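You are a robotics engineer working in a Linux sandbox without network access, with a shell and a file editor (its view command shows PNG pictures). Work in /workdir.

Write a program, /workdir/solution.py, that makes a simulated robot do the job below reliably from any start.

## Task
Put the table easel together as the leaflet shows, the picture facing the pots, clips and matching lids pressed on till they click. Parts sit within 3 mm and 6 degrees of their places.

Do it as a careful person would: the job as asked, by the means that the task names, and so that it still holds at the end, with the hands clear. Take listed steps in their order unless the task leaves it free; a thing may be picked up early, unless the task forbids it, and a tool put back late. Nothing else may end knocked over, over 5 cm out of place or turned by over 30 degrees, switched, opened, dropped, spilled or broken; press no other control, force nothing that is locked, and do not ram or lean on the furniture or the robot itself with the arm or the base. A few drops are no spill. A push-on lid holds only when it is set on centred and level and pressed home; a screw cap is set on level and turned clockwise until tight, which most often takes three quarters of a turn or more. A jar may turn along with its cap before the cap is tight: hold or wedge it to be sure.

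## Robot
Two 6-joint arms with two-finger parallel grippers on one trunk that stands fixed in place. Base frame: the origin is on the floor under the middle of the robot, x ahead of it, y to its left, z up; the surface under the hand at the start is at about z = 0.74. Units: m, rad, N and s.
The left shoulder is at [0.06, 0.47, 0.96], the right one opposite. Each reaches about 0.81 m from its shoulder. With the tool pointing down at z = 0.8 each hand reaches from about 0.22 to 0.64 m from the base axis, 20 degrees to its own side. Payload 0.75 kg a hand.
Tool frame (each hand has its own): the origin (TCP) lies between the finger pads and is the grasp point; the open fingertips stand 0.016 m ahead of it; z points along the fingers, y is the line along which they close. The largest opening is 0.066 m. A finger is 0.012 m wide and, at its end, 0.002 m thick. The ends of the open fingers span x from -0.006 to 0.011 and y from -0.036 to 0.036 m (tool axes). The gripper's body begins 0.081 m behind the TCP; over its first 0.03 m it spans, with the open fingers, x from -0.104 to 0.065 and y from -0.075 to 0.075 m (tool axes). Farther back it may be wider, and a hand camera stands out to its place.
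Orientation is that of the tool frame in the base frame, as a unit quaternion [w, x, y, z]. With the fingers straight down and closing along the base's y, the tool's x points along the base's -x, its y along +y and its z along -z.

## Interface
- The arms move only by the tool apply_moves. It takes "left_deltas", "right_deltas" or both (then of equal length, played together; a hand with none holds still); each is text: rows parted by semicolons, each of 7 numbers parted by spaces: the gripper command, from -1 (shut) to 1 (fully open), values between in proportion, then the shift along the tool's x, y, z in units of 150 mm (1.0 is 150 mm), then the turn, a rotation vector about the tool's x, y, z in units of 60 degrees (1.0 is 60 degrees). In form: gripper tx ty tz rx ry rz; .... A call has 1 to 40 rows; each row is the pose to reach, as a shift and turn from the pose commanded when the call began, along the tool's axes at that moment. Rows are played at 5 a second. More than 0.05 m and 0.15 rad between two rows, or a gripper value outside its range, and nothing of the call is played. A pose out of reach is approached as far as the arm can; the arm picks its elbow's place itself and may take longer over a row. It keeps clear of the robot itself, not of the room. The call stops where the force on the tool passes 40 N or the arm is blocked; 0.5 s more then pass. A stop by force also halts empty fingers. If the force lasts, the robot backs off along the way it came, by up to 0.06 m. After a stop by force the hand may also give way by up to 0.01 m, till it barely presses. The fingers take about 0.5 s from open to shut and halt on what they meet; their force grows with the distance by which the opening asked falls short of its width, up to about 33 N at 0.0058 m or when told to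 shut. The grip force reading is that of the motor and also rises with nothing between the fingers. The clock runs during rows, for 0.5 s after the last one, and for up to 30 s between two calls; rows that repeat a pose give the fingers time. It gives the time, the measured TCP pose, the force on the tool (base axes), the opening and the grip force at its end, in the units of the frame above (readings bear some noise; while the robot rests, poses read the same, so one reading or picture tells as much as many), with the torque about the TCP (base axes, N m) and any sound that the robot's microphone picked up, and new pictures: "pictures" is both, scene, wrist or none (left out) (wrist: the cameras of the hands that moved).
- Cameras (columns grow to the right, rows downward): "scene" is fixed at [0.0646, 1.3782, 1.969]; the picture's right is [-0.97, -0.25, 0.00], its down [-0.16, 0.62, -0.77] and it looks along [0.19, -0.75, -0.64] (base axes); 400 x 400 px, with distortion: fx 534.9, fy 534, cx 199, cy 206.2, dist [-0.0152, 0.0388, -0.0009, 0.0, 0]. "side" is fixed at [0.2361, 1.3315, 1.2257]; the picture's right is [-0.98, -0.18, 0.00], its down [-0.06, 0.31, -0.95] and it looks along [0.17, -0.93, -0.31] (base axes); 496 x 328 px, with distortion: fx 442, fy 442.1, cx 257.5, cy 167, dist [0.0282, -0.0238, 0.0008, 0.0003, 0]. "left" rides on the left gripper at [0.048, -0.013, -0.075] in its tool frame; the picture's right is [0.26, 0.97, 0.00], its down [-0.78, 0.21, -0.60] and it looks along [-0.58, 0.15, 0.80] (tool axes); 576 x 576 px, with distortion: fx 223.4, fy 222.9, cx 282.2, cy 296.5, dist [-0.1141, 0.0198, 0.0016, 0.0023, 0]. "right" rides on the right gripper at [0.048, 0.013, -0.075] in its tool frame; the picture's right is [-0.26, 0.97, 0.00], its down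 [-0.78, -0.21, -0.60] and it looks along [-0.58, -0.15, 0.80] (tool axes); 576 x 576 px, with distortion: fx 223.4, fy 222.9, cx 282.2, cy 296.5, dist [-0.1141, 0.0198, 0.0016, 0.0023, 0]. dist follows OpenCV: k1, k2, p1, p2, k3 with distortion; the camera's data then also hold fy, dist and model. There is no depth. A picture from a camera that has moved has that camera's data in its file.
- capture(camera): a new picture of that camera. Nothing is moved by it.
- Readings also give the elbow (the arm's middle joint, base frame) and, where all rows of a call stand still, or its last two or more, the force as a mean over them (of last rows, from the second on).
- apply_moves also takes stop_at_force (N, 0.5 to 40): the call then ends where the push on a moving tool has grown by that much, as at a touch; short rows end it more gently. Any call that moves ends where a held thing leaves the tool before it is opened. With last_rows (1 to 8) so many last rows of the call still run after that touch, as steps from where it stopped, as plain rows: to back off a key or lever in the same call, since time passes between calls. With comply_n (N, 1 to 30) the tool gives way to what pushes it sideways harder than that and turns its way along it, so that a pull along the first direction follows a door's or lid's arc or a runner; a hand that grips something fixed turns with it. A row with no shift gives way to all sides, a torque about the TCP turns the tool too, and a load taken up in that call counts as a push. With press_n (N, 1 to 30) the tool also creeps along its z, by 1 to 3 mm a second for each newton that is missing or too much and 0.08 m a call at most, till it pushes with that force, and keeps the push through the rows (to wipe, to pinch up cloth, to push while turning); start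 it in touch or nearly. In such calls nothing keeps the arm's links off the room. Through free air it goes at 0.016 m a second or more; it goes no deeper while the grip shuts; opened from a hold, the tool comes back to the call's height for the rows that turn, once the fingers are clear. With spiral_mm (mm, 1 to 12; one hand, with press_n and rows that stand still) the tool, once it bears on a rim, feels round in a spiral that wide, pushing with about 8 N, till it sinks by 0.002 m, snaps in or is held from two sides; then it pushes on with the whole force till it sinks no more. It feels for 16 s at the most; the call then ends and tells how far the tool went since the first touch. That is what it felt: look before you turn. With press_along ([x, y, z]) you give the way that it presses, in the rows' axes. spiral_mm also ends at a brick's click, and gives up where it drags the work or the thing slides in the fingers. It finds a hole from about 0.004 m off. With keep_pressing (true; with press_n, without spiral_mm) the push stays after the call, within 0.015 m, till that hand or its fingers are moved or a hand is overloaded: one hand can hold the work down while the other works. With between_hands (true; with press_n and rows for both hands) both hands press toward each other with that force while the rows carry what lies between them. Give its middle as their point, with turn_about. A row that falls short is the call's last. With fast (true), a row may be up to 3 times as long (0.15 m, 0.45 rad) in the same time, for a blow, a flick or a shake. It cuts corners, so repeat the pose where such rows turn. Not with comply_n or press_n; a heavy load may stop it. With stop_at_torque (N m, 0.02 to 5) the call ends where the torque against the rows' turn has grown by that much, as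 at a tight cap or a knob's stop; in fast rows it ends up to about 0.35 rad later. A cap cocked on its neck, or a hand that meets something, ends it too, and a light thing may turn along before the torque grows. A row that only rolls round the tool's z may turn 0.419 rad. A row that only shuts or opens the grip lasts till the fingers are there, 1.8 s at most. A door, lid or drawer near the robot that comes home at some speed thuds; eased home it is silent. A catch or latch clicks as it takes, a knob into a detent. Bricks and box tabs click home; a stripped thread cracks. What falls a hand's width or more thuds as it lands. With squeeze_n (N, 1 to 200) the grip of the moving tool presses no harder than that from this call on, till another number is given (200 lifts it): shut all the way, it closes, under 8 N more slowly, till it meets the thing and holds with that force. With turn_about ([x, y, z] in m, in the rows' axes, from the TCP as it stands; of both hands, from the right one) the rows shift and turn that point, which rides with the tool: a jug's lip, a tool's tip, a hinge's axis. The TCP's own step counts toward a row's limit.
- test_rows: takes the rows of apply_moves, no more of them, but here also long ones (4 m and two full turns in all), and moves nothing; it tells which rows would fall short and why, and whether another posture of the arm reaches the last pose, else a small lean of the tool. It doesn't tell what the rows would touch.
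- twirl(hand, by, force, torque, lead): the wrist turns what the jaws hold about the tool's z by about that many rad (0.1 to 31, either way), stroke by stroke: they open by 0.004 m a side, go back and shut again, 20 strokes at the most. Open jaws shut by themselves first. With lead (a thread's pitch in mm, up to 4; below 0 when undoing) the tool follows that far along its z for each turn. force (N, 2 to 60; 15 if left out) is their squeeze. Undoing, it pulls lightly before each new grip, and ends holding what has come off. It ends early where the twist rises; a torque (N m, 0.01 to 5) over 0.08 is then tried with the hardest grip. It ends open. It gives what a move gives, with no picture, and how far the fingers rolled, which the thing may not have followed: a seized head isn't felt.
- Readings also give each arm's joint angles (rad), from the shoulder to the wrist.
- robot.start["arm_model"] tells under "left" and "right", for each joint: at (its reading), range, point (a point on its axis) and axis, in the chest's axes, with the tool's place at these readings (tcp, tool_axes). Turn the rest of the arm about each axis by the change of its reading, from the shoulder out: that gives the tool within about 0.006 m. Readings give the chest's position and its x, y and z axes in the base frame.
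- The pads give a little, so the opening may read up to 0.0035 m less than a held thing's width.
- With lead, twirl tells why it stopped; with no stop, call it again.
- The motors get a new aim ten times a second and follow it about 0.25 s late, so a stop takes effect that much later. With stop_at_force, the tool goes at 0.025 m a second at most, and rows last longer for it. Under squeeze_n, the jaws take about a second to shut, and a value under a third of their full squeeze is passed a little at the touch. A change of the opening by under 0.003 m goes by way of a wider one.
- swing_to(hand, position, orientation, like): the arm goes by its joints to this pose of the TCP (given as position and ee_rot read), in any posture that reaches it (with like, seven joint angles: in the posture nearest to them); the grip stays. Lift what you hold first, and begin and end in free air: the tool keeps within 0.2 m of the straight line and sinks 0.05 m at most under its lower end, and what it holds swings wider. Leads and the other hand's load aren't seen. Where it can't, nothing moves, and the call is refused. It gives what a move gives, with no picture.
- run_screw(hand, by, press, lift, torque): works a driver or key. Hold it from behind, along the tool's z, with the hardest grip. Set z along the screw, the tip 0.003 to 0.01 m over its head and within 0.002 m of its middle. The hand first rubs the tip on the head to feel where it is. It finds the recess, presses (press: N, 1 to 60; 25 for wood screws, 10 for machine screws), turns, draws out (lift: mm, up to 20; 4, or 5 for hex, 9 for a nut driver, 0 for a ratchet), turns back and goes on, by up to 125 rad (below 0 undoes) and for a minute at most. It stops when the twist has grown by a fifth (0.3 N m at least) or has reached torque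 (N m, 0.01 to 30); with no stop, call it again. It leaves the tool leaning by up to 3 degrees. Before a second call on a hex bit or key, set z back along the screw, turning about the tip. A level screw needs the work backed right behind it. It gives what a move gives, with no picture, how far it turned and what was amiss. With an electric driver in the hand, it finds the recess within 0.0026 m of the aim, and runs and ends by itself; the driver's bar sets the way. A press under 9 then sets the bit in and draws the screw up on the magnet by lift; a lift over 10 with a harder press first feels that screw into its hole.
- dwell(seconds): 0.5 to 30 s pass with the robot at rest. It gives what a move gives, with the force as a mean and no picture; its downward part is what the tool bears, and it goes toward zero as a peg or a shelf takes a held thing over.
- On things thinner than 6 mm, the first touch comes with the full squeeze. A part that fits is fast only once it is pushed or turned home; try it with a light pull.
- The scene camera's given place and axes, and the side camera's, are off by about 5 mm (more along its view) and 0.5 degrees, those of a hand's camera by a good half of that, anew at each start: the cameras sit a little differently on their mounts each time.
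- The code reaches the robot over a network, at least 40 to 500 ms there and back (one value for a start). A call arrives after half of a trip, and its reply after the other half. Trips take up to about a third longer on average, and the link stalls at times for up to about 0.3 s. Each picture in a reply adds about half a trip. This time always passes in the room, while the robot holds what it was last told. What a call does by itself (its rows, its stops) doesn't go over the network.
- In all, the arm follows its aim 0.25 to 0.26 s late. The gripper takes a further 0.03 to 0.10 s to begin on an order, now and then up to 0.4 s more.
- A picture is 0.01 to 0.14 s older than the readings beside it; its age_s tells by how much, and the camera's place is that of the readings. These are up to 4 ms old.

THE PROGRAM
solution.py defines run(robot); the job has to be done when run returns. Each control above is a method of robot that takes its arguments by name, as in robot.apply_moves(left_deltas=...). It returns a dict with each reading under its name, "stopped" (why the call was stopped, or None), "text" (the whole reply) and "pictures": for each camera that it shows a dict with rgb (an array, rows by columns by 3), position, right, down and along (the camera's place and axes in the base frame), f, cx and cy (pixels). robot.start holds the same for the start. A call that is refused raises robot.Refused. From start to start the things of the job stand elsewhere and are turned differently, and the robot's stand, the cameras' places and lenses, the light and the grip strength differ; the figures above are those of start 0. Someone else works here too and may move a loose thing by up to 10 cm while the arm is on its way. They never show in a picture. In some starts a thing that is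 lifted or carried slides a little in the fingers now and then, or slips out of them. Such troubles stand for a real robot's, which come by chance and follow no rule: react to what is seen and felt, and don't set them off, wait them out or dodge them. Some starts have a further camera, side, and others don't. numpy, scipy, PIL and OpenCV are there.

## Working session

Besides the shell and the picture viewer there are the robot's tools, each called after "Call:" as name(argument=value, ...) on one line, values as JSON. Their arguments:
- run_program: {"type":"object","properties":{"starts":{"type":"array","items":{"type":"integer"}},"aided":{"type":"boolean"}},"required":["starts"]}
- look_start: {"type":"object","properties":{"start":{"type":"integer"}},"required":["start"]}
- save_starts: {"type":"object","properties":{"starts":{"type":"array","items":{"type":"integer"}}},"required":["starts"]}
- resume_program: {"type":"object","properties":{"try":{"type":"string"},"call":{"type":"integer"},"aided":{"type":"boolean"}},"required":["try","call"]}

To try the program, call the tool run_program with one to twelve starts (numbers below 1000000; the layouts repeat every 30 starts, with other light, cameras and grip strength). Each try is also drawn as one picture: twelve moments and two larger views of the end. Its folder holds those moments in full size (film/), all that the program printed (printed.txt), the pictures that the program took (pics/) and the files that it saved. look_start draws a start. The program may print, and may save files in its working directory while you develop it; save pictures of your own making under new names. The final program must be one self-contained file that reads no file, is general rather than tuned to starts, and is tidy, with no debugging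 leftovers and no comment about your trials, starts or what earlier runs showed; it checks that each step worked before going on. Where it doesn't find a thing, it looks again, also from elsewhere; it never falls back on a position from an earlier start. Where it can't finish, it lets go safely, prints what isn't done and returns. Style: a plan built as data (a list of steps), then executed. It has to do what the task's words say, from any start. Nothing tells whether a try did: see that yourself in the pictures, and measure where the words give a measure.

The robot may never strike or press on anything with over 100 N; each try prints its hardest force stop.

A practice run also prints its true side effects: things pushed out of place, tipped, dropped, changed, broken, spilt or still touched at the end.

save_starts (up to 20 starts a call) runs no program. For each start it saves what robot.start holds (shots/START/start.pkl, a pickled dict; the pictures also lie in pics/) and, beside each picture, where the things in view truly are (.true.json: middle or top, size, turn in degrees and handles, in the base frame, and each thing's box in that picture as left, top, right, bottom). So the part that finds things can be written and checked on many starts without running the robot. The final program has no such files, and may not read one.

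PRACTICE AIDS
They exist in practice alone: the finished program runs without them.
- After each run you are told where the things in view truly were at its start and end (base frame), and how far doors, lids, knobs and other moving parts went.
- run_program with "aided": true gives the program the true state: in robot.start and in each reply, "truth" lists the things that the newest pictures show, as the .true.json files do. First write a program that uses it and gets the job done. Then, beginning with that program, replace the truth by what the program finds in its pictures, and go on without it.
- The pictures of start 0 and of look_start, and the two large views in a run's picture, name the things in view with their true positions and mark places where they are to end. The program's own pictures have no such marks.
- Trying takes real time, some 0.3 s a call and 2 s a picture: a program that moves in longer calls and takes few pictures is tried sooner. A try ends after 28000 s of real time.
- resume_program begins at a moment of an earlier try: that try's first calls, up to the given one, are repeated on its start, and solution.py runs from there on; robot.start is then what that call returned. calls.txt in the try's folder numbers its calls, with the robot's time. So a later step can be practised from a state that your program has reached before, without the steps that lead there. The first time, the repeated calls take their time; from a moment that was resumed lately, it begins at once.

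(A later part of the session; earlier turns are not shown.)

Call:
run_program(starts=[41,42,43,47,50,52,53,54,55,56,66,76])

```text
start 41: the program ran to its end; ended at 753 s after 415 calls; force stops 0; side effects: none; picture: runs/052_start41/film.png
truly, at the start (base frame, m): easel base middle [0.525, 0.072, 0.75], turned 24.0 degrees; green easel side middle [0.485, -0.152, 0.833], turned -103.0 degrees; green easel side middle [0.469, -0.22, 0.833], turned -103.0 degrees; orange cross rail middle [0.509, 0.497, 0.757], turned 31.0 degrees; orange cross rail middle [0.338, 0.168, 0.757], turned 93.0 degrees; picture board middle [0.631, 0.362, 0.828], turned -110.0 degrees; yellow paint pot middle [0.621, -0.144, 0.762], turned 118.0 degrees; red paint pot middle [0.325, -0.126, 0.762], turned 105.0 degrees; brown paint pot middle [0.487, -0.382, 0.762], turned 167.0 degrees; black picture clip middle [0.435, 0.271, 0.755], turned 79.0 degrees; black picture clip middle [0.333, 0.4, 0.755], turned -121.0 degrees; yellow pot lid middle [0.315, -0.004, 0.746], turned -12.0 degrees; red pot lid middle [0.363, -0.219, 0.746], turned 87.0 degrees; brown pot lid middle [0.327, -0.302, 0.746], turned -173.0 degrees; slotted block middle [0.488, -0.189, 0.755], turned -103.0 degrees; slotted rest middle [0.583, 0.38, 0.753], turned -110.0 degrees
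truly, at the end (base frame, m): easel base middle [0.39, 0.054, 0.75], turned 4.0 degrees; green easel side middle [0.478, 0.089, 0.823], turned 4.0 degrees; green easel side middle [0.299, 0.078, 0.823], turned 4.0 degrees; orange cross rail middle [0.386, 0.114, 0.895], turned 4.0 degrees; orange cross rail middle [0.391, 0.041, 0.779], turned -176.0 degrees; picture board middle [0.389, 0.073, 0.856], turned 4.0 degrees; yellow paint pot middle [0.321, -0.019, 0.768], turned 151.0 degrees; red paint pot middle [0.395, -0.013, 0.768], turned 62.0 degrees; brown paint pot middle [0.469, -0.008, 0.768], turned -165.0 degrees; black picture clip middle [0.328, 0.087, 0.922], turned 4.0 degrees; black picture clip middle [0.447, 0.095, 0.922], turned -177.0 degrees; yellow pot lid middle [0.321, -0.019, 0.789], turned -22.0 degrees; red pot lid middle [0.395, -0.013, 0.789], turned 61.0 degrees; brown pot lid middle [0.469, -0.008, 0.789], turned -126.0 degrees; slotted rest middle [0.578, 0.381, 0.753], turned -110.0 degrees; slotted block middle [0.488, -0.189, 0.755], turned -103.0 degrees
END not done: [] cpu 113

start 42: the program ran to its end; ended at 743 s after 462 calls; force stops 0; side effects: none; picture: runs/052_start42/film.png
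truly, at the start (base frame, m): easel base middle [0.515, -0.002, 0.75], turned 1.0 degrees; green easel side middle [0.395, -0.197, 0.833], turned -57.0 degrees; green easel side middle [0.433, -0.256, 0.833], turned -57.0 degrees; orange cross rail middle [0.469, 0.313, 0.771], turned -95.0 degrees; orange cross rail middle [0.316, 0.129, 0.757], turned 107.0 degrees; picture board middle [0.521, 0.308, 0.828], turned -95.0 degrees; yellow paint pot middle [0.477, -0.372, 0.762], turned -55.0 degrees; red paint pot middle [0.603, -0.22, 0.762], turned -134.0 degrees; brown paint pot middle [0.281, -0.274, 0.762], turned -153.0 degrees; black picture clip middle [0.315, 0.468, 0.755], turned -114.0 degrees; black picture clip middle [0.614, 0.345, 0.755], turned 90.0 degrees; yellow pot lid middle [0.279, -0.164, 0.746], turned 139.0 degrees; red pot lid middle [0.291, -0.056, 0.746], turned 50.0 degrees; brown pot lid middle [0.374, -0.373, 0.746], turned -154.0 degrees; slotted rest middle [0.469, 0.313, 0.753], turned -95.0 degrees; slotted block middle [0.424, -0.22, 0.755], turned -57.0 degrees
truly, at the end (base frame, m): easel base middle [0.355, -0.006, 0.75], turned -9.0 degrees; green easel side middle [0.449, 0.009, 0.823], turned -9.0 degrees; green easel side middle [0.271, 0.037, 0.823], turned -9.0 degrees; orange cross rail middle [0.353, -0.019, 0.779], turned 171.0 degrees; orange cross rail middle [0.365, 0.053, 0.895], turned 171.0 degrees; picture board middle [0.359, 0.013, 0.856], turned -9.0 degrees; yellow paint pot middle [0.271, -0.061, 0.768], turned 55.0 degrees; red paint pot middle [0.346, -0.073, 0.768], turned -137.0 degrees; brown paint pot middle [0.419, -0.084, 0.768], turned -160.0 degrees; black picture clip middle [0.302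, 0.039, 0.922], turned 170.0 degrees; black picture clip middle [0.421, 0.021, 0.922], turned 172.0 degrees; yellow pot lid middle [0.271, -0.061, 0.789], turned -155.0 degrees; red pot lid middle [0.346, -0.073, 0.789], turned -18.0 degrees; brown pot lid middle [0.419, -0.084, 0.789], turned -176.0 degrees; slotted rest middle [0.468, 0.314, 0.753], turned -96.0 degrees; slotted block middle [0.423, -0.221, 0.755], turned -57.0 degrees
the brown lid is not in its place
END not done: [] cpu 125

start 43: the program ran to its end; ended at 685 s after 421 calls; force stops 0; side effects: none; picture: runs/052_start43/film.png
truly, at the start (base frame, m): easel base middle [0.467, -0.096, 0.75], turned -89.0 degrees; green easel side middle [0.517, -0.312, 0.833], turned -65.0 degrees; green easel side middle [0.547, -0.376, 0.833], turned -65.0 degrees; orange cross rail middle [0.626, 0.196, 0.757], turned -76.0 degrees; orange cross rail middle [0.385, 0.38, 0.757], turned 10.0 degrees; picture board middle [0.508, 0.162, 0.828], turned -80.0 degrees; yellow paint pot middle [0.248, -0.242, 0.762], turned 0.0 degrees; red paint pot middle [0.635, -0.149, 0.762], turned 160.0 degrees; brown paint pot middle [0.356, -0.376, 0.762], turned 176.0 degrees; black picture clip middle [0.3, 0.302, 0.755], turned 125.0 degrees; black picture clip middle [0.269, 0.162, 0.755], turned 131.0 degrees; yellow pot lid middle [0.3, -0.173, 0.746], turned -129.0 degrees; red pot lid middle [0.279, -0.324, 0.746], turned 107.0 degrees; brown pot lid middle [0.246, -0.449, 0.746], turned -34.0 degrees; slotted rest middle [0.456, 0.152, 0.753], turned -80.0 degrees; slotted block middle [0.542, -0.339, 0.755], turned -65.0 degrees
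truly, at the end (base frame, m): easel base middle [0.372, -0.059, 0.75], turned -29.0 degrees; green easel side middle [0.308, 0.01, 0.823], turned -29.0 degrees; green easel side middle [0.465, -0.077, 0.823], turned -29.0 degrees; orange cross rail middle [0.366, -0.071, 0.779], turned -29.0 degrees; orange cross rail middle [0.401, -0.007, 0.895], turned 151.0 degrees; picture board middle [0.383, -0.043, 0.856], turned -29.0 degrees; yellow paint pot middle [0.274, -0.082, 0.768], turned 61.0 degrees; red paint pot middle [0.341, -0.118, 0.768], turned 163.0 degrees; brown paint pot middle [0.407, -0.155, 0.768], turned -173.0 degrees; black picture clip middle [0.339, 0.001, 0.922], turned -29.0 degrees; black picture clip middle [0.444, -0.057, 0.922], turned 151.0 degrees; yellow pot lid middle [0.274, -0.082, 0.789], turned -84.0 degrees; red pot lid middle [0.341, -0.118, 0.789], turned 48.0 degrees; brown pot lid middle [0.407, -0.155, 0.789], turned -63.0 degrees; slotted block middle [0.541, -0.34, 0.755], turned -65.0 degrees
END not done: [] cpu 124

start 47: the program ran to its end; ended at 828 s after 445 calls; force stops 0; side effects: none; picture: runs/052_start47/film.png
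truly, at the start (base frame, m): easel base middle [0.442, 0.0, 0.75], turned -90.0 degrees; green easel side middle [0.56, -0.271, 0.833], turned -77.0 degrees; green easel side middle [0.575, -0.339, 0.833], turned -77.0 degrees; orange cross rail middle [0.419, 0.253, 0.771], turned -77.0 degrees; orange cross rail middle [0.273, 0.206, 0.757], turned -97.0 degrees; picture board middle [0.47, 0.265, 0.828], turned -77.0 degrees; yellow paint pot middle [0.263, -0.408, 0.762], turned -69.0 degrees; red paint pot middle [0.591, -0.049, 0.762], turned 53.0 degrees; brown paint pot middle [0.289, -0.215, 0.762], turned -15.0 degrees; black picture clip middle [0.554, 0.182, 0.755], turned -134.0 degrees; black picture clip middle [0.628, 0.223, 0.755], turned -59.0 degrees; yellow pot lid middle [0.274, -0.041, 0.746], turned -145.0 degrees; red pot lid middle [0.423, -0.177, 0.746], turned 161.0 degrees; brown pot lid middle [0.395, -0.309, 0.746], turned 8.0 degrees; slotted rest middle [0.419, 0.253, 0.753], turned -77.0 degrees; slotted block middle [0.578, -0.302, 0.755], turned -77.0 degrees
truly, at the end (base frame, m): easel base middle [0.37, -0.044, 0.75], turned -52.0 degrees; green easel side middle [0.337, 0.045, 0.823], turned -52.0 degrees; green easel side middle [0.448, -0.096, 0.823], turned -52.0 degrees; orange cross rail middle [0.36, -0.052, 0.779], turned 128.0 degrees; orange cross rail middle [0.417, -0.007, 0.895], turned 128.0 degrees; picture board middle [0.385, -0.032, 0.856], turned -52.0 degrees; yellow paint pot middle [0.27, -0.026, 0.768], turned -86.0 degrees; red paint pot middle [0.317, -0.085, 0.768], turned 92.0 degrees; brown paint pot middle [0.362, -0.144, 0.768], turned -63.0 degrees; black picture clip middle [0.362,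 0.026, 0.922], turned 128.0 degrees; black picture clip middle [0.436, -0.069, 0.922], turned -52.0 degrees; yellow pot lid middle [0.27, -0.026, 0.789], turned 133.0 degrees; red pot lid middle [0.317, -0.085, 0.789], turned -100.0 degrees; brown pot lid middle [0.362, -0.144, 0.789], turned -30.0 degrees; slotted rest middle [0.418, 0.253, 0.753], turned -77.0 degrees; slotted block middle [0.577, -0.303, 0.755], turned -78.0 degrees
END not done: [] cpu 124

start 50: the program ran to its end; ended at 831 s after 480 calls; force stops 0; side effects: none; picture: runs/052_start50/film.png
truly, at the start (base frame, m): easel base middle [0.567, 0.13, 0.75], turned 178.0 degrees; green easel side middle [0.574, -0.184, 0.833], turned -90.0 degrees; green easel side middle [0.574, -0.254, 0.833], turned -90.0 degrees; orange cross rail middle [0.654, 0.468, 0.757], turned -97.0 degrees; orange cross rail middle [0.35, 0.386, 0.757], turned -85.0 degrees; picture board middle [0.591, 0.428, 0.828], turned -109.0 degrees; yellow paint pot middle [0.37, -0.316, 0.762], turned 139.0 degrees; red paint pot middle [0.379, -0.093, 0.762], turned 170.0 degrees; brown paint pot middle [0.458, -0.06, 0.762], turned -175.0 degrees; black picture clip middle [0.398, 0.477, 0.755], turned 1.0 degrees; black picture clip middle [0.302, 0.28, 0.755], turned -17.0 degrees; yellow pot lid middle [0.39, 0.173, 0.746], turned -3.0 degrees; red pot lid middle [0.362, -0.226, 0.746], turned 45.0 degrees; brown pot lid middle [0.296, -0.295, 0.746], turned -91.0 degrees; slotted block middle [0.585, -0.219, 0.755], turned -90.0 degrees; slotted rest middle [0.541, 0.445, 0.753], turned -109.0 degrees
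truly, at the end (base frame, m): easel base middle [0.429, 0.101, 0.75], turned -25.0 degrees; green easel side middle [0.36, 0.166, 0.823], turned -25.0 degrees; green easel side middle [0.523, 0.089, 0.823], turned -25.0 degrees; orange cross rail middle [0.424, 0.089, 0.779], turned 155.0 degrees; orange cross rail middle [0.454, 0.155, 0.895], turned 155.0 degrees; picture board middle [0.438, 0.118, 0.856], turned -25.0 degrees; yellow paint pot middle [0.332, 0.071, 0.768], turned 169.0 degrees; red paint pot middle [0.4, 0.041, 0.768], turned 144.0 degrees; brown paint pot middle [0.468, 0.007, 0.768], turned -178.0 degrees; black picture clip middle [0.391, 0.159, 0.922], turned -25.0 degrees; black picture clip middle [0.5, 0.108, 0.922], turned -26.0 degrees; yellow pot lid middle [0.332, 0.071, 0.789], turned -44.0 degrees; red pot lid middle [0.4, 0.041, 0.789], turned 4.0 degrees; brown pot lid middle [0.468, 0.007, 0.789], turned -162.0 degrees; slotted rest middle [0.541, 0.445, 0.753], turned -109.0 degrees
the left side does not go in
END not done: [] cpu 150

start 52: the program ran to its end; ended at 806 s after 411 calls; force stops 0; side effects: none; picture: runs/052_start52/film.png
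truly, at the start (base frame, m): easel base middle [0.485, 0.096, 0.75], turned 22.0 degrees; green easel side middle [0.466, -0.118, 0.833], turned -79.0 degrees; green easel side middle [0.48, -0.186, 0.833], turned -79.0 degrees; orange cross rail middle [0.552, 0.393, 0.771], turned -118.0 degrees; orange cross rail middle [0.365, 0.423, 0.757], turned 92.0 degrees; picture board middle [0.598, 0.369, 0.828], turned -118.0 degrees; yellow paint pot middle [0.333, -0.311, 0.762], turned -54.0 degrees; red paint pot middle [0.277, 0.155, 0.762], turned 14.0 degrees; brown paint pot middle [0.647, -0.113, 0.762], turned -152.0 degrees; black picture clip middle [0.261, 0.264, 0.755], turned -35.0 degrees; black picture clip middle [0.32, 0.395, 0.755], turned -73.0 degrees; yellow pot lid middle [0.419, -0.329, 0.746], turned -5.0 degrees; red pot lid middle [0.286, -0.187, 0.746], turned 105.0 degrees; brown pot lid middle [0.282, 0.049, 0.746], turned -94.0 degrees; slotted block middle [0.484, -0.15, 0.755], turned -79.0 degrees; slotted rest middle [0.552, 0.393, 0.753], turned -118.0 degrees
truly, at the end (base frame, m): easel base middle [0.448, 0.095, 0.75], turned -36.0 degrees; green easel side middle [0.393, 0.172, 0.823], turned -36.0 degrees; green easel side middle [0.538, 0.065, 0.823], turned -36.0 degrees; orange cross rail middle [0.441, 0.084, 0.779], turned -36.0 degrees; orange cross rail middle [0.483, 0.144, 0.895], turned -36.0 degrees; picture board middle [0.457, 0.11, 0.856], turned -36.0 degrees; yellow paint pot middle [0.349, 0.086, 0.768], turned -159.0 degrees; red paint pot middle [0.409, 0.041, 0.768], turned 40.0 degrees; brown paint pot middle [0.469, -0.003, 0.768], turned -130.0 degrees; black picture clip middle [0.421, 0.161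, 0.921], turned -36.0 degrees; black picture clip middle [0.517, 0.09, 0.921], turned 142.0 degrees; yellow pot lid middle [0.349, 0.086, 0.789], turned 93.0 degrees; red pot lid middle [0.409, 0.041, 0.789], turned 99.0 degrees; brown pot lid middle [0.469, -0.003, 0.789], turned -146.0 degrees; slotted rest middle [0.549, 0.395, 0.753], turned -117.0 degrees
END not done: [] cpu 111

start 53: the program ran to its end; ended at 668 s after 424 calls; force stops 0; side effects: none; picture: runs/052_start53/film.png
truly, at the start (base frame, m): easel base middle [0.422, 0.1, 0.75], turned 173.0 degrees; green easel side middle [0.49, -0.222, 0.833], turned -90.0 degrees; green easel side middle [0.489, -0.292, 0.833], turned -90.0 degrees; orange cross rail middle [0.262, 0.453, 0.757], turned -110.0 degrees; orange cross rail middle [0.622, 0.297, 0.757], turned 91.0 degrees; picture board middle [0.487, 0.378, 0.828], turned -66.0 degrees; yellow paint pot middle [0.699, -0.215, 0.762], turned -51.0 degrees; red paint pot middle [0.608, 0.049, 0.762], turned -5.0 degrees; brown paint pot middle [0.319, -0.076, 0.762], turned 94.0 degrees; black picture clip middle [0.311, 0.297, 0.755], turned 67.0 degrees; black picture clip middle [0.261, 0.282, 0.755], turned 5.0 degrees; yellow pot lid middle [0.593, -0.078, 0.746], turned -105.0 degrees; red pot lid middle [0.446, -0.114, 0.746], turned -114.0 degrees; brown pot lid middle [0.279, -0.422, 0.746], turned 9.0 degrees; slotted rest middle [0.439, 0.357, 0.753], turned -66.0 degrees; slotted block middle [0.5, -0.257, 0.755], turned -90.0 degrees
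truly, at the end (base frame, m): easel base middle [0.383, 0.056, 0.75], turned -49.0 degrees; green easel side middle [0.346, 0.143, 0.823], turned -49.0 degrees; green easel side middle [0.464, 0.007, 0.823], turned -49.0 degrees; orange cross rail middle [0.428, 0.095, 0.895], turned -49.0 degrees; orange cross rail middle [0.373, 0.047, 0.779], turned 131.0 degrees; picture board middle [0.397, 0.068, 0.856], turned -49.0 degrees; yellow paint pot middle [0.283, 0.069, 0.768], turned 7.0 degrees; red paint pot middle [0.331, 0.011, 0.768], turned -15.0 degrees; brown paint pot middle [0.381, -0.044, 0.768], turned 30.0 degrees; black picture clip middle [0.45, 0.035, 0.922], turned 131.0 degrees; black picture clip middle [0.371, 0.125, 0.922], turned -49.0 degrees; yellow pot lid middle [0.283, 0.069, 0.789], turned -65.0 degrees; red pot lid middle [0.331, 0.011, 0.789], turned 3.0 degrees; brown pot lid middle [0.381, -0.044, 0.789], turned 125.0 degrees; slotted rest middle [0.439, 0.357, 0.753], turned -66.0 degrees; slotted block middle [0.5, -0.257, 0.755], turned -91.0 degrees
the red pot is not in its place
END not done: [] cpu 116

start 54: the program ran to its end; ended at 942 s after 681 calls; force stops 2, the hardest at 40 N; side effects: none; picture: runs/052_start54/film.png
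truly, at the start (base frame, m): easel base middle [0.467, -0.054, 0.75], turned -169.0 degrees; green easel side middle [0.444, -0.306, 0.833], turned -88.0 degrees; green easel side middle [0.446, -0.376, 0.833], turned -88.0 degrees; orange cross rail middle [0.319, 0.221, 0.757], turned 91.0 degrees; orange cross rail middle [0.355, 0.28, 0.757], turned -84.0 degrees; picture board middle [0.524, 0.21, 0.828], turned -89.0 degrees; yellow paint pot middle [0.7, -0.295, 0.762], turned -102.0 degrees; red paint pot middle [0.329, -0.416, 0.762], turned -88.0 degrees; brown paint pot middle [0.578, -0.34, 0.762], turned 169.0 degrees; black picture clip middle [0.367, 0.133, 0.755], turned 79.0 degrees; black picture clip middle [0.26, 0.204, 0.755], turned -132.0 degrees; yellow pot lid middle [0.274, -0.223, 0.746], turned -149.0 degrees; red pot lid middle [0.269, -0.131, 0.746], turned 40.0 degrees; brown pot lid middle [0.283, -0.31, 0.746], turned 153.0 degrees; slotted block middle [0.456, -0.341, 0.755], turned -88.0 degrees; slotted rest middle [0.473, 0.209, 0.753], turned -89.0 degrees
truly, at the end (base frame, m): easel base middle [0.409, -0.078, 0.75], turned -92.0 degrees; green easel side middle [0.441, 0.011, 0.824], turned -91.0 degrees; green easel side middle [0.452, -0.17, 0.837], turned -92.0 degrees; orange cross rail middle [0.473, -0.077, 0.904], turned -89.0 degrees; orange cross rail middle [0.32, 0.357, 0.757], turned 98.0 degrees; picture board middle [0.524, 0.21, 0.828], turned -89.0 degrees; yellow paint pot middle [0.7, -0.295, 0.762], turned -102.0 degrees; red paint pot middle [0.329, -0.416, 0.762], turned -88.0 degrees; brown paint pot middle [0.578, -0.34, 0.762], turned 169.0 degrees; black picture clip middle [0.367, 0.133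, 0.755], turned 79.0 degrees; black picture clip middle [0.26, 0.204, 0.755], turned -132.0 degrees; yellow pot lid middle [0.274, -0.223, 0.746], turned -149.0 degrees; red pot lid middle [0.269, -0.131, 0.746], turned 40.0 degrees; brown pot lid middle [0.283, -0.31, 0.746], turned 153.0 degrees; slotted block middle [0.456, -0.341, 0.755], turned -88.0 degrees; slotted rest middle [0.473, 0.209, 0.753], turned -89.0 degrees
the lower rail does not go in
   #535 apply_moves stopped: stopped in row 6 (left hand): the force on the tool passed its limit at 40 N (the readings are from after the stop); the 
the lower rail does not go in
   #597 apply_moves stopped: stopped in row 4 (left hand): the force on the tool passed its limit at 40 N (the readings are from after the stop); the 
the lower rail does not go in
END not done: ['lower rail', 'picture', 'left clip', 'right clip', 'yellow pot', 'red pot', 'brown pot', 'yellow lid', 'red lid', 'brown lid'] cpu 177

start 55: the program ran to its end; ended at 802 s after 442 calls; force stops 0; side effects: none; picture: runs/052_start55/film.png
truly, at the start (base frame, m): easel base middle [0.461, 0.061, 0.75], turned -83.0 degrees; green easel side middle [0.543, -0.238, 0.833], turned -102.0 degrees; green easel side middle [0.528, -0.307, 0.833], turned -102.0 degrees; orange cross rail middle [0.521, 0.356, 0.771], turned -100.0 degrees; orange cross rail middle [0.239, 0.116, 0.757], turned 77.0 degrees; picture board middle [0.572, 0.347, 0.828], turned -100.0 degrees; yellow paint pot middle [0.323, -0.421, 0.762], turned 144.0 degrees; red paint pot middle [0.296, -0.264, 0.762], turned 153.0 degrees; brown paint pot middle [0.27, -0.049, 0.762], turned -158.0 degrees; black picture clip middle [0.309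, 0.185, 0.755], turned -34.0 degrees; black picture clip middle [0.43, 0.24, 0.755], turned -172.0 degrees; yellow pot lid middle [0.369, -0.297, 0.746], turned 14.0 degrees; red pot lid middle [0.432, -0.398, 0.746], turned -9.0 degrees; brown pot lid middle [0.326, -0.13, 0.746], turned 136.0 degrees; slotted block middle [0.546, -0.275, 0.755], turned -102.0 degrees
truly, at the end (base frame, m): easel base middle [0.422, 0.035, 0.75], turned -55.0 degrees; green easel side middle [0.394, 0.125, 0.823], turned -55.0 degrees; green easel side middle [0.498, -0.021, 0.823], turned -55.0 degrees; orange cross rail middle [0.411, 0.028, 0.779], turned 125.0 degrees; orange cross rail middle [0.471, 0.069, 0.895], turned 125.0 degrees; picture board middle [0.439, 0.045, 0.856], turned -55.0 degrees; yellow paint pot middle [0.324, 0.057, 0.768], turned 160.0 degrees; red paint pot middle [0.367, -0.004, 0.768], turned -133.0 degrees; brown paint pot middle [0.411, -0.064, 0.768], turned 138.0 degrees; black picture clip middle [0.488, 0.006, 0.922], turned -54.0 degrees; black picture clip middle [0.418, 0.104, 0.922], turned -54.0 degrees; yellow pot lid middle [0.324, 0.057, 0.789], turned 48.0 degrees; red pot lid middle [0.367, -0.004, 0.789], turned 117.0 degrees; brown pot lid middle [0.411, -0.064, 0.789], turned 67.0 degrees; slotted rest middle [0.519, 0.356, 0.753], turned -98.0 degrees; slotted block middle [0.546, -0.275, 0.755], turned -102.0 degrees
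the yellow lid is not in its place
END not done: [] cpu 120

start 56: the program ran to its end; ended at 730 s after 413 calls; force stops 0; side effects: none; picture: runs/052_start56/film.png
truly, at the start (base frame, m): easel base middle [0.426, -0.085, 0.75], turned -93.0 degrees; green easel side middle [0.524, -0.361, 0.833], turned -83.0 degrees; green easel side middle [0.532, -0.43, 0.833], turned -83.0 degrees; orange cross rail middle [0.502, 0.232, 0.771], turned -92.0 degrees; orange cross rail middle [0.399, 0.321, 0.744], turned -94.0 degrees; picture board middle [0.554, 0.23, 0.828], turned -92.0 degrees; yellow paint pot middle [0.274, -0.185, 0.762], turned 92.0 degrees; red paint pot middle [0.338, -0.262, 0.762], turned 91.0 degrees; brown paint pot middle [0.599, -0.247, 0.762], turned 98.0 degrees; black picture clip middle [0.294, 0.088, 0.755], turned 92.0 degrees; black picture clip middle [0.347, 0.187, 0.755], turned 119.0 degrees; yellow pot lid middle [0.366, -0.464, 0.746], turned 28.0 degrees; red pot lid middle [0.356, -0.367, 0.746], turned -6.0 degrees; brown pot lid middle [0.444, -0.549, 0.746], turned 23.0 degrees; slotted rest middle [0.502, 0.232, 0.753], turned -92.0 degrees; slotted block middle [0.539, -0.394, 0.755], turned -83.0 degrees
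truly, at the end (base frame, m): easel base middle [0.388, -0.067, 0.75], turned -75.0 degrees; green easel side middle [0.393, 0.028, 0.823], turned -75.0 degrees; green easel side middle [0.44, -0.146, 0.823], turned -75.0 degrees; orange cross rail middle [0.446, -0.051, 0.895], turned -75.0 degrees; orange cross rail middle [0.375, -0.07, 0.779], turned 105.0 degrees; picture board middle [0.406, -0.062, 0.856], turned -75.0 degrees; yellow paint pot middle [0.303, -0.011, 0.768], turned 94.0 degrees; red paint pot middle [0.323, -0.084, 0.768], turned 149.0 degrees; brown paint pot middle [0.343, -0.157, 0.768], turned 41.0 degrees; black picture clip middle [0.408, 0.001, 0.922], turned 105.0 degrees; black picture clip middle [0.439, -0.115, 0.922], turned -74.0 degrees; yellow pot lid middle [0.303, -0.011, 0.789], turned 133.0 degrees; red pot lid middle [0.323, -0.084, 0.789], turned 84.0 degrees; brown pot lid middle [0.343, -0.157, 0.789], turned 144.0 degrees; slotted block middle [0.539, -0.394, 0.755], turned -83.0 degrees; slotted rest middle [0.504, 0.232, 0.753], turned -93.0 degrees
END not done: [] cpu 125

start 66: the program ran to its end; ended at 771 s after 443 calls; force stops 0; side effects: none; picture: runs/052_start66/film.png
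truly, at the start (base frame, m): easel base middle [0.525, -0.004, 0.75], turned -180.0 degrees; green easel side middle [0.48, -0.225, 0.833], turned -114.0 degrees; green easel side middle [0.451, -0.289, 0.833], turned -114.0 degrees; orange cross rail middle [0.556, 0.264, 0.771], turned -107.0 degrees; orange cross rail middle [0.329, 0.301, 0.757], turned -83.0 degrees; picture board middle [0.605, 0.249, 0.828], turned -107.0 degrees; yellow paint pot middle [0.457, -0.533, 0.762], turned -121.0 degrees; red paint pot middle [0.628, -0.206, 0.762], turned -25.0 degrees; brown paint pot middle [0.651, -0.271, 0.762], turned 1.0 degrees; black picture clip middle [0.432, 0.239, 0.755], turned -61.0 degrees; black picture clip middle [0.316, 0.097, 0.755], turned 106.0 degrees; yellow pot lid middle [0.341, -0.328, 0.746], turned -168.0 degrees; red pot lid middle [0.325, -0.415, 0.746], turned 141.0 degrees; brown pot lid middle [0.325, -0.106, 0.746], turned 35.0 degrees; slotted block middle [0.476, -0.261, 0.755], turned -114.0 degrees; slotted rest middle [0.556, 0.264, 0.753], turned -107.0 degrees
truly, at the end (base frame, m): easel base middle [0.412, 0.029, 0.75], turned -57.0 degrees; green easel side middle [0.388, 0.121, 0.823], turned -57.0 degrees; green easel side middle [0.485, -0.03, 0.823], turned -58.0 degrees; orange cross rail middle [0.4, 0.022, 0.779], turned 123.0 degrees; orange cross rail middle [0.462, 0.061, 0.895], turned 123.0 degrees; picture board middle [0.428, 0.04, 0.856], turned -57.0 degrees; yellow paint pot middle [0.315, 0.057, 0.768], turned -23.0 degrees; red paint pot middle [0.356, -0.006, 0.768], turned 22.0 degrees; brown paint pot middle [0.397, -0.07, 0.768], turned 42.0 degrees; black picture clip middle [0.475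, -0.001, 0.922], turned -58.0 degrees; black picture clip middle [0.41, 0.1, 0.922], turned -58.0 degrees; yellow pot lid middle [0.315, 0.057, 0.789], turned -119.0 degrees; red pot lid middle [0.356, -0.006, 0.789], turned -111.0 degrees; brown pot lid middle [0.397, -0.07, 0.789], turned 113.0 degrees; slotted block middle [0.476, -0.261, 0.755], turned -114.0 degrees; slotted rest middle [0.552, 0.265, 0.753], turned -106.0 degrees
END not done: [] cpu 123

start 76: the program ran to its end; ended at 956 s after 445 calls; force stops 0; side effects: none; picture: runs/052_start76/film.png
truly, at the start (base frame, m): easel base middle [0.451, -0.071, 0.75], turned -89.0 degrees; green easel side middle [0.525, -0.269, 0.833], turned -111.0 degrees; green easel side middle [0.5, -0.335, 0.833], turned -111.0 degrees; orange cross rail middle [0.658, 0.126, 0.757], turned -105.0 degrees; orange cross rail middle [0.308, 0.121, 0.757], turned -98.0 degrees; picture board middle [0.573, 0.275, 0.828], turned -88.0 degrees; yellow paint pot middle [0.398, -0.478, 0.762], turned -160.0 degrees; red paint pot middle [0.374, -0.34, 0.762], turned 116.0 degrees; brown paint pot middle [0.599, -0.162, 0.762], turned -18.0 degrees; black picture clip middle [0.632, 0.292, 0.755], turned 15.0 degrees; black picture clip middle [0.392, 0.358, 0.755], turned 43.0 degrees; yellow pot lid middle [0.597, -0.443, 0.746], turned -128.0 degrees; red pot lid middle [0.36, -0.25, 0.746], turned 119.0 degrees; brown pot lid middle [0.285, -0.192, 0.746], turned 166.0 degrees; slotted block middle [0.523, -0.306, 0.755], turned -111.0 degrees; slotted rest middle [0.521, 0.273, 0.753], turned -88.0 degrees
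truly, at the end (base frame, m): easel base middle [0.454, -0.001, 0.75], turned -21.0 degrees; green easel side middle [0.381, 0.058, 0.823], turned -21.0 degrees; green easel side middle [0.549, -0.005, 0.823], turned -21.0 degrees; orange cross rail middle [0.45, -0.013, 0.779], turned 159.0 degrees; orange cross rail middle [0.475, 0.055, 0.895], turned -21.0 degrees; picture board middle [0.461, 0.017, 0.856], turned -21.0 degrees; yellow paint pot middle [0.36, -0.037, 0.768], turned -56.0 degrees; red paint pot middle [0.431, -0.064, 0.768], turned 83.0 degrees; brown paint pot middle [0.502, -0.091, 0.768], turned -7.0 degrees; black picture clip middle [0.524, 0.012, 0.922], turned -21.0 degrees; black picture clip middle [0.411, 0.054, 0.922], turned 160.0 degrees; yellow pot lid middle [0.36, -0.037, 0.789], turned -14.0 degrees; red pot lid middle [0.431, -0.064, 0.789], turned 69.0 degrees; brown pot lid middle [0.502, -0.091, 0.789], turned 146.0 degrees; slotted block middle [0.523, -0.306, 0.755], turned -111.0 degrees; slotted rest middle [0.52, 0.273, 0.753], turned -88.0 degrees
the clip is not in its place
END not done: [] cpu 149
```

```bash
cd /workdir && sed -n 1,140p runs/052_start54/log.txt | cut -c1-200; ls runs/052_start54/ck*
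```

```text
  base [ 0.46 -0.05] -169 -> [ 0.4  -0.07] -89 []
  slide right True 17 of 17
  #36 confirm base True [  0.0  -0.8  -0.3 |  0.1  -0.1  -0.0]
  #38 confirm base True [  0.2  -0.1   0.2 |  0.0  -0.0   0.0]
  width 0.0333
  base [ 0.41 -0.07] -91 -> [ 0.41 -0.07] -91 []
left side
  leg side [ 0.44 -0.3   0.76] right [ 0. 14. 50.] lean 40 variant 0 [0.44 0.02 0.75] True None
  #46 confirm side True [ -0.3   0.6  -1.3 |  0.0   0.6  -0.0]
  #48 confirm side True [  0.0  -0.1   0.2 | -0.0  -0.1  -0.1]
  width 0.0082
    look   [[-1.9, -0.1, 31.8], [-2.1, -0.1, 31.8]] [ 0.  -0.1  0.2] [ -8.4 -18.8   1.6] [0.91 0.84]
    line   [[-4.3, -0.7, 24.6], [-4.4, -0.7, 24.4]] [-0.2  4.8  0.1] [10.  21.6 -7.3] []
    close  [[-4.9, -0.4, 23.0], [-4.7, -0.4, 22.9]] [-0.1  5.2 -0.3] [0.7 0.3 4.2] []
    close  [[-6.0, 0.2, 17.9], [-5.9, 0.2, 17.8]] [-0.1  4.9 -0.1] [ -6.6 -15.5   3.4] []
    in     [[3.2, -0.2, 0.7], [3.3, -0.2, 0.7]] [-0.  -0.3 -0. ] [ -8.5 -18.9   5. ] []
    look   [[-0.0, -0.2, 0.3], [0.2, -0.2, 0.1]] [-0.3  0.2 -0.2] [ -8.5 -18.9   5. ] [0.87 0.8 ]
    down   [[0.5, 0.0, 0.2], [0.7, 0.0, 0.2]] [-0.   0.  -0.2] [ -8.7 -17.1   9. ] []
    ease   [[0.3, 0.2, 0.2], [0.4, 0.2, 0.2]] [-0.   0.1 -0.1] [-5.1 -8.2  7.5] []
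    left [-0.2  0.   0.4 -0.1 -0.  -0.1] [np.float64(0.86)]
right side
  leg side [ 0.44 -0.37  0.76] right [ 0. 13. 75.] lean 0 variant 0 [ 0.43 -0.17  0.75] True None
  #71 confirm side True [ -0.1  -0.3  -0.1 |  0.2   0.3  -0.1]
  #73 confirm side True [  0.4   0.2   0.5 |  0.0   0.0   0.1]
  width 0.0082
    look   [[-2.6, 2.9, 28.8], [-2.7, 2.9, 29.9]] [1.2 0.5 0.2] [-12.2  -9.9   1. ] [0.86 0.83]
    line   [[-4.5, -0.5, 24.7], [-4.5, -0.5, 24.8]] [ 0.2  4.7 -0. ] [15.5 12.2 -5. ] []
    close  [[-7.0, 1.9, 22.7], [-7.0, 1.9, 23.2]] [0.4 5.4 0.1] [-7.3 -5.6  2. ] []
    close  [[-3.5, -1.8, 17.0], [-3.5, -1.8, 16.8]] [-0.3  4.6 -0.1] [1.1 1.2 3.1] []
    in     [[2.1, -0.1, 2.9], [2.3, -0.1, 2.7]] [-0.1 -0.3 -0.2] [-12.5 -10.5   1.4] []
    look   [[-0.1, -0.3, 2.6], [-0.1, -0.3, 2.2]] [-0.5  1.5  0.1] [-12.5 -10.5   1.4] [0.85 0.81]
    down   [[0.3, -0.6, 0.4], [0.4, -0.6, 0.2]] [-0.2  0.  -0.1] [2.  2.3 6.7] []
    ease   [[0.1, -0.2, 0.2], [0.2, -0.2, 0.1]] [-0.1  0.  -0.1] [-4.1 -2.7  4.3] []
    left [ 0.4 -0.1  0.2 -0.2 -0.1 -0.1] [np.float64(0.86)]
top rail
  leg rail [0.31 0.22 0.74] left [20.  0. 20.] lean 50 variant 1 [ 0.47 -0.08  0.88] True None
  #96 confirm rail True [ -1.0   1.0  -0.4 | -0.1  -0.1   0.1]
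  #98 confirm rail True [  0.1  -0.2   0.9 |  0.1   0.1  -0.1]
  width 0.0082
    look   [[1.3, 1.2, 30.3], [1.3, 0.3, 31.4]] [-0.4 -0.3 -0.3] [ 4.2 -3.   5.2] [0.92 0.9  0.91 0.93]
    line   [[0.4, 0.7, 37.2], [0.4, 1.6, 37.0]] [0.2 0.1 0.3] [-16.6  13.7  -3.8] []
    close  [[-0.9, -0.2, 35.6], [-0.9, -0.6, 34.2]] [-0.5  0.4 -0.1] [-0.1  1.1  3.7] []
    close  [[0.6, 1.4, 22.1], [0.6, 1.7, 22.9]] [ 0.5 -0.3  0.1] [ 4.5 -3.6  4.9] []
    in     [[0.8, 1.5, 7.7], [0.7, 1.1, 9.0]] [ 0.3 -0.4 -0.1] [ 5.4 -5.4  4.6] []
    look   [[0.2, 0.5, 7.4], [0.2, -0.1, 9.1]] [ 0.2 -0.5 -0.2] [ 5.4 -5.4  4.6] [0.91 0.83 0.89 0.91]
    down   [[-0.4, 0.1, 1.2], [-0.4, 0.6, 0.3]] [-0.1  0.3  0.1] [10.  -6.6  8.9] []
    push5  [[-0.9, 0.3, 1.5], [-0.9, 0.7, -0.2]] [0.2 0.6 0.1] [-5.9  5.2  9.2] []
    ease   [[0.5, 1.3, 1.1], [0.5, 1.1, 0.8]] [ 0.2  0.1 -0.1] [-18.6  14.9   1.3] []
    left [-0.3  0.   0.4  0.   0.1 -0.1] [ 0.8  0.4  0.1  0.  -0.1 -0. ] [ 0.3 -0.   0.6  0.2 -0.1  0.2] [np.float64(0.94)]
lower rail
  leg rail [0.35 0.28 0.74] left [ 0.  0. 20.] lean 20 variant 1 [ 0.39 -0.08  0.76] True None
  #123 confirm rail True [ -0.1   0.1   1.3 | -0.3   0.6  -0.0]
  #125 confirm rail True [ -0.1  -0.4  -0.6 | -0.2   0.4  -0.0]
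  width 0.0082
    look   [[2.4, -1.5, 30.7], [2.4, -0.6, 32.4]] [ 0.6 -0.6  0.3] [ 4.4 -5.8  4.3] [0.9  0.86 0.88 0.93]
    line   [[0.8, -0.8, 31.2], [0.8, -0.8, 32.4]] [ 0.1 -0.4 -0. ] [  8.8 -11.7  -4.8] []
    close  [[-1.5, -2.6, 33.2], [-1.5, -2.3, 32.5]] [-0.3  0.2  0.1] [ 14.5 -21.5  -1.4] []
    close  [[1.6, 1.2, 21.4], [1.6, 0.9, 22.3]] [ 1.3 -0.3 -0.1] [-15.3  23.    1. ] []
    in     [[0.7, 0.8, 10.7], [0.7, 1.8, 11.0]] [ 2.8 -0.1  0.3] [-9.5 16.8  5.5] []
    look   [[-0.4, 1.2, 10.4], [-0.4, 2.3, 10.7]] [ 2.8 -0.1  0.4] [-9.5 16.8  5.5] [0.88 0.82 0.87 0.91]
    down   [[-1.3, 0.4, 5.2], [-1.3, 1.6, 4.7]] [2.7 0.1 0.4] [-15.4  22.1   9.4] []
    look   [[-1.4, -2.0, 25.6], [-1.9, 1.8, 38.3]] [ 3.3 -4.   1.3] [ 1.1 -0.2 -9.6] [0.88 0.75 0.34 0.84]
    line   [[1.2, 0.8, 29.4], [1.2, 1.0, 30.9]] [ 0.4 -0.5  0.1] [ 15.3 -23.3  -5.8] []
    close  [[0.2, -0.1, 29.9], [0.2, -0.2, 29.8]] [ 0.1  0.  -0. ] [ 12.  -16.4  -3.3] []
    close  [[2.1, 0.8, 21.7], [2.1, 0.3, 22.7]] [ 1.5 -0.3 -0.2] [-15.3  20.1   0.8] []
    in     [[-0.2, 0.4, 13.5], [-0.2, -0.1, 12.4]] [ 2.7  0.3 -0.2] [-3.2  4.7  3.6] []
    look   [[-1.0, 1.0, 12.6], [-1.0, -0.1, 12.0]] [ 2.6  0.2 -0.3] [-3.2  4.7  3.6] [0.87 0.87 0.47 0.84]
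    down   [[-3.2, -1.3, 10.3], [-3.2, -0.9, 7.9]] [2.6 0.8 0.1] [-14.7  20.6  13. ] []
    look   [[-3.5, -1.1, 36.8], [-3.5, -0.6, 34.7]] [2.8 0.7 0.1] [ 10.1 -13.3  -6.5] [0.91 0.84 0.44 0.94]
    line   [[1.2, 1.1, 34.0], [1.2, 0.9, 33.6]] [ 0.2  0.1 -0.1] [ 16.3 -22.   -4.7] []
    close  [[0.3, -0.9, 31.3], [0.3, 0.2, 30.2]] [-0.1  0.3  0.3] [-3.9  7.7  3.6] []
    close  [[-0.2, 2.2, 24.9], [-0.2, 1.2, 24.8]] [ 1.1  0.  -0.3] [-11.4  14.2   1.9] []
    in     [[-1.6, 1.2, 15.5], [-1.6, 0.8, 14.4]] [ 2.7  0.3 -0.1] [-8.3 10.2  6. ] []
    look   [[-3.6, 1.1, 16.3], [-3.8, 0.2, 9.5]] [ 2.1  2.1 -0.3] [-8.3 10.2  6. ] [0.89 0.86 0.5  0.85]
    down   [[-1.6, 0.0, 8.3], [-1.6, -1.1, 7.3]] [ 2.8  0.3 -0.3] [-15.9  23.1  12.8] []
    look   [[-0.2, 0.6, 34.1], [-0.4, 0.8, 28.0]] [3.3 2.  0. ] [ 4.7 -5.3 -9.2] [0.9  0.74 0.19 0.83]
    line   [[1.4, 0.9, 28.6], [1.4, 1.2, 29.4]] [ 0.4 -0.3  0.1] [ 17.7 -25.2  -6. ] []
    close  [[-0.1, 0.7, 29.9], [-0.1, 0.5, 29.9]] [-0.2 -0.  -0.1] [ 0.2 -1.6 -3.8] []
    close  [[2.0, 2.9, 22.4], [2.0, 1.9, 23.5]] [ 1.1 -0.3 -0.3] [-12.8  16.7   0.5] []
    in     [[-1.0, 0.3, 13.1], [-1.0, -0.1, 11.8]] [ 2.7  0.4 -0.1] [-5.6  6.   4.3] []
    look   [[-1.8, 0.1, 12.4], [-1.8, 0.0, 12.0]] [ 2.6  0.1 -0. ] [-5.6  6.   4.3] [0.88 0.86 0.48 0.87]
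    down   [[-4.9, -1.2, 10.3], [-4.9, -1.0, 7.3]] [2.3 1.  0. ] [-8.  10.3 11.5] []
the lower rail does not go in
lower rail
  leg rail [ 0.39 -0.08  0.87] left [ 0.  0. 20.] lean 20 variant 0 [0.27 0.09 0.74] False None
  #183 confirm rail True [  0.7  -2.8   0.8 |  0.7   0.3   0.2]
  leg rail [0.27 0.09 0.74] left [ 0.  0. 20.] lean 30 variant 1 [ 0.39 -0.07  0.76] True None
  #185 confirm rail True [  3.1  -1.7  -0.6 | -2.9  -4.5  -0.2]
  #187 confirm rail True [ -0.0  -0.4  -0.6 | -0.1   0.6  -0.1]
  width 0.0082
    look   [[0.6, 1.4, 35.9], [0.6, 2.1, 36.4]] [ 0.2 -0.1  0.2] [-10.1  17.7   2.5] [0.89 0.74 0.71 0.93]
    line   [[-1.0, -0.2, 36.1], [-1.0, 0.3, 35.7]] [0.  0.1 0.2] [ 5.3 -6.9 -0.8] []
    close  [[-0.4, -0.6, 29.4], [-0.4, -0.3, 28.5]] [-0.1  0.3  0.1] [-11.1  16.9   3.2] []
    close  [[-0.1, -1.3, 24.1], [-0.1, -1.0, 24.1]] [-1.1  0.   0.1] [-13.8  18.    2.1] []
    in     [[2.9, 0.9, 18.3], [2.9, 0.7, 20.7]] [-2.5 -0.7 -0.1] [-3.7  4.2  9.2] []
    look   [[3.8, 1.7, 17.4], [3.7, 1.8, 21.5]] [-2.2 -1.3  0. ] [-3.7  4.2  9.2] [0.88 0.75 0.73 0.9 ]
    look   [[0.8, -0.1, 27.1], [0.8, 0.5, 30.2]] [-2.9 -1.   0.2] [ 0.9  0.4 -9. ] [0.87 0.73 0.33 0.94]
    line   [[-0.5, -0.1, 33.7], [-0.5, 0.4, 33.6]] [-0.2  0.   0.2] [ 15.2 -20.5  -5.3] []
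    close  [[-1.0, -0.7, 28.3], [-1.0, -0.5, 27.4]] [-0.1  0.3  0.1] [-11.5  17.    1.9] []
    close  [[0.1, -1.3, 24.4], [0.1, -1.1, 24.0]] [-1.1  0.1  0.1] [-15.4  19.2   3.2] []
    in     [[3.6, -0.3, 14.8], [3.6, -1.1, 16.6]] [-2.5 -0.6 -0.3] [-4.4  4.7  7.1] []
    look   [[5.3, 0.3, 9.7], [5.0, -0.0, 20.9]] [-2.7 -3.5 -0.2] [-4.4  4.7  7.1] [0.87 0.75 0.83 0.91]
    look   [[4.8, -1.0, 23.9], [4.5, -0.8, 34.0]] [-3.  -3.2 -0. ] [ 13.4 -17.5  -6.9] [0.88 0.78 0.72 0.93]
    line   [[-4.2, -2.2, 29.9], [-4.3, -1.7, 27.4]] [-0.7  0.8  0.1] [-0.4  1.9 -7.8] []
    close  [[0.1, -0.5, 29.6], [0.1, -0.1, 29.8]] [ 0.2 -0.1  0.1] [-11.9  18.    2.9] []
    close  [[-0.5, -1.3, 24.5], [-0.5, -1.4, 24.1]] [-1.1  0.1 -0. ] [-15.7  20.    1.5] []
    in     [[2.5, 0.5, 15.1], [2.5, -0.3, 16.6]] [-2.7 -0.5 -0.3] [-2.3  2.4  7.8] []
    look   [[4.3, 0.8, 9.5], [3.9, 0.6, 21.4]] [-2.8 -3.8 -0.2] [-2.3  2.4  7.8] [0.88 0.73 0.76 0.91]
    look   [[1.6, 0.5, 21.1], [1.3, 0.3, 30.7]] [-3.2 -3.  -0.1] [ 3.1 -4.2 -6.9] [0.89 0.74 0.62 0.94]
    line   [[-1.0, -0.2, 34.0], [-1.0, 0.7, 33.3]] [-0.2  0.2  0.3] [-1.7  3.8 -8.2] []
    close  [[0.2, 0.5, 28.6], [0.2, -0.5, 28.5]] [ 0.1  0.  -0.3] [ 4.6 -4.6  3.9] []
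    close  [[-0.7, -2.6, 24.0], [-0.7, -2.3, 23.6]] [-1.2  0.1  0.1] [-15.8  21.4   0.9] []
    in     [[1.5, -1.1, 15.3], [1.5, -1.4, 16.0]] [-2.7 -0.2 -0.1] [-8.1  8.7  6.9] []
    look   [[3.2, 0.1, 9.4], [2.8, -0.7, 21.4]] [-2.7 -3.8 -0.4] [-8.1  8.7  6.9] [0.89 0.71 0.82 0.91]
the lower rail does not go in
  #242 confirm picture True [ -0.6  -0.6  -0.2 | -0.2   0.1   0.2]
  #242 confirm red pot True [ -0.4   0.8  -0.3 | -0.5   0.4   0.0]
lower rail
  leg rail [ 0.39 -0.07  0.87] left [ 0.  0. 20.] lean 30 variant 0 [0.37 0.37 0.74] False None
  #250 confirm rail True [ -2.9  -1.7   0.8 |  3.0   3.5  -0.2]
  leg rail [0.36 0.37 0.74] left [ 0.  0. 20.] lean 20 variant 0 [ 0.39 -0.07  0.76] True None
  #252 confirm rail True [  1.9   0.5   0.1 | -1.8  -2.7   0.2]
  #254 confirm rail True [  1.8  -0.9  -0.7 | -1.9  -3.4  -0.0]
  width 0.0082
    look   [[1.7, 0.2, 36.7], [1.7, 0.1, 35.4]] [-0.1  0.4 -0. ] [-14.5  20.6   1.2] [0.92 0.85 0.54 0.95]
    line   [[-1.2, -0.6, 32.9], [-1.2, -0.9, 32.1]] [ 0.1  0.3 -0.1] [ 13.7 -20.8  -5. ] []
    close  [[1.9, -0.4, 30.0], [1.9, -0.5, 32.1]] [ 0.1 -0.7 -0. ] [-6.6  8.9  3.7] []
    close  [[-1.6, -0.9, 24.2], [-1.6, -1.0, 23.8]] [-1.1  0.1 -0. ] [-14.9  21.5   2.2] []
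    in     [[1.2, -0.0, 15.2], [1.2, -0.4, 15.9]] [-2.6 -0.2 -0.1] [-16.   21.9   7.8] []
    look   [[3.8, -0.4, 9.7], [3.4, -1.3, 21.5]] [-2.5 -3.7 -0.4] [-16.   21.9   7.8] [0.88 0.74 0.49 0.92]
    look   [[3.9, -1.2, 22.9], [3.6, -1.8, 34.1]] [-2.5 -3.6 -0.3] [ 17.6 -24.9  -5.9] [0.89 0.8  0.37 0.92]
    line   [[-2.1, -2.3, 32.4], [-2.1, -1.4, 31.0]] [-0.2  0.4  0.3] [-10.1  15.6  -4.6] []
    close  [[0.5, -2.4, 26.8], [0.5, -2.1, 26.5]] [-0.3  0.1  0.1] [-11.4  16.4   1. ] []
    close  [[-1.3, -1.1, 25.3], [-1.3, -1.7, 24.6]] [-1.1  0.2 -0.2] [-16.6  23.7   0.3] []
    in     [[1.7, -0.0, 14.9], [1.7, -0.6, 16.1]] [-2.6 -0.4 -0.2] [-6.2  8.1  5.9] []
    look   [[3.8, -0.3, 9.7], [3.4, -0.5, 21.5]] [-2.3 -3.7 -0.1] [-6.2  8.1  5.9] [0.89 0.73 0.52 0.91]
    look   [[3.6, -1.6, 25.0], [3.3, -1.4, 36.1]] [-2.4 -3.5 -0. ] [-1.   0.9 -7.5] [0.91 0.79 0.43 0.95]
    line   [[-2.0, -0.5, 33.8], [-2.0, -0.4, 32.9]] [-0.3  0.3  0. ] [-13.2  23.3   0.8] []
    close  [[1.1, 0.7, 31.4], [1.1, 1.4, 32.5]] [ 0.3 -0.4  0.2] [-5.   7.9  3. ] []
    close  [[-1.2, 0.1, 24.5], [-1.2, -0.6, 24.2]] [-1.1  0.1 -0.2] [-16.2  25.7   0.7] []
runs/052_start54/ck_034_survey.pkl
runs/052_start54/ck_055_hover.pkl
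runs/052_start54/ck_069_left_side.pkl
runs/052_start54/ck_080_hover.pkl
runs/052_start54/ck_094_right_side.pkl
runs/052_start54/ck_106_hover.pkl
runs/052_start54/ck_121_top_rail.pkl
runs/052_start54/ck_133_hover.pkl
runs/052_start54/ck_173_trouble.pkl
runs/052_start54/ck_194_hover.pkl
runs/052_start54/ck_230_trouble.pkl
runs/052_start54/ck_261_hover.pkl
runs/052_start54/ck_297_trouble.pkl
runs/052_start54/ck_318_hover.pkl
runs/052_start54/ck_356_trouble.pkl
runs/052_start54/ck_377_hover.pkl
runs/052_start54/ck_414_trouble.pkl
runs/052_start54/ck_445_hover.pkl
runs/052_start54/ck_481_trouble.pkl
runs/052_start54/ck_502_hover.pkl
runs/052_start54/ck_538_trouble.pkl
runs/052_start54/ck_561_hover.pkl
runs/052_start54/ck_598_trouble.pkl
runs/052_start54/ck_631_hover.pkl
runs/052_start54/ck_669_trouble.pkl
```

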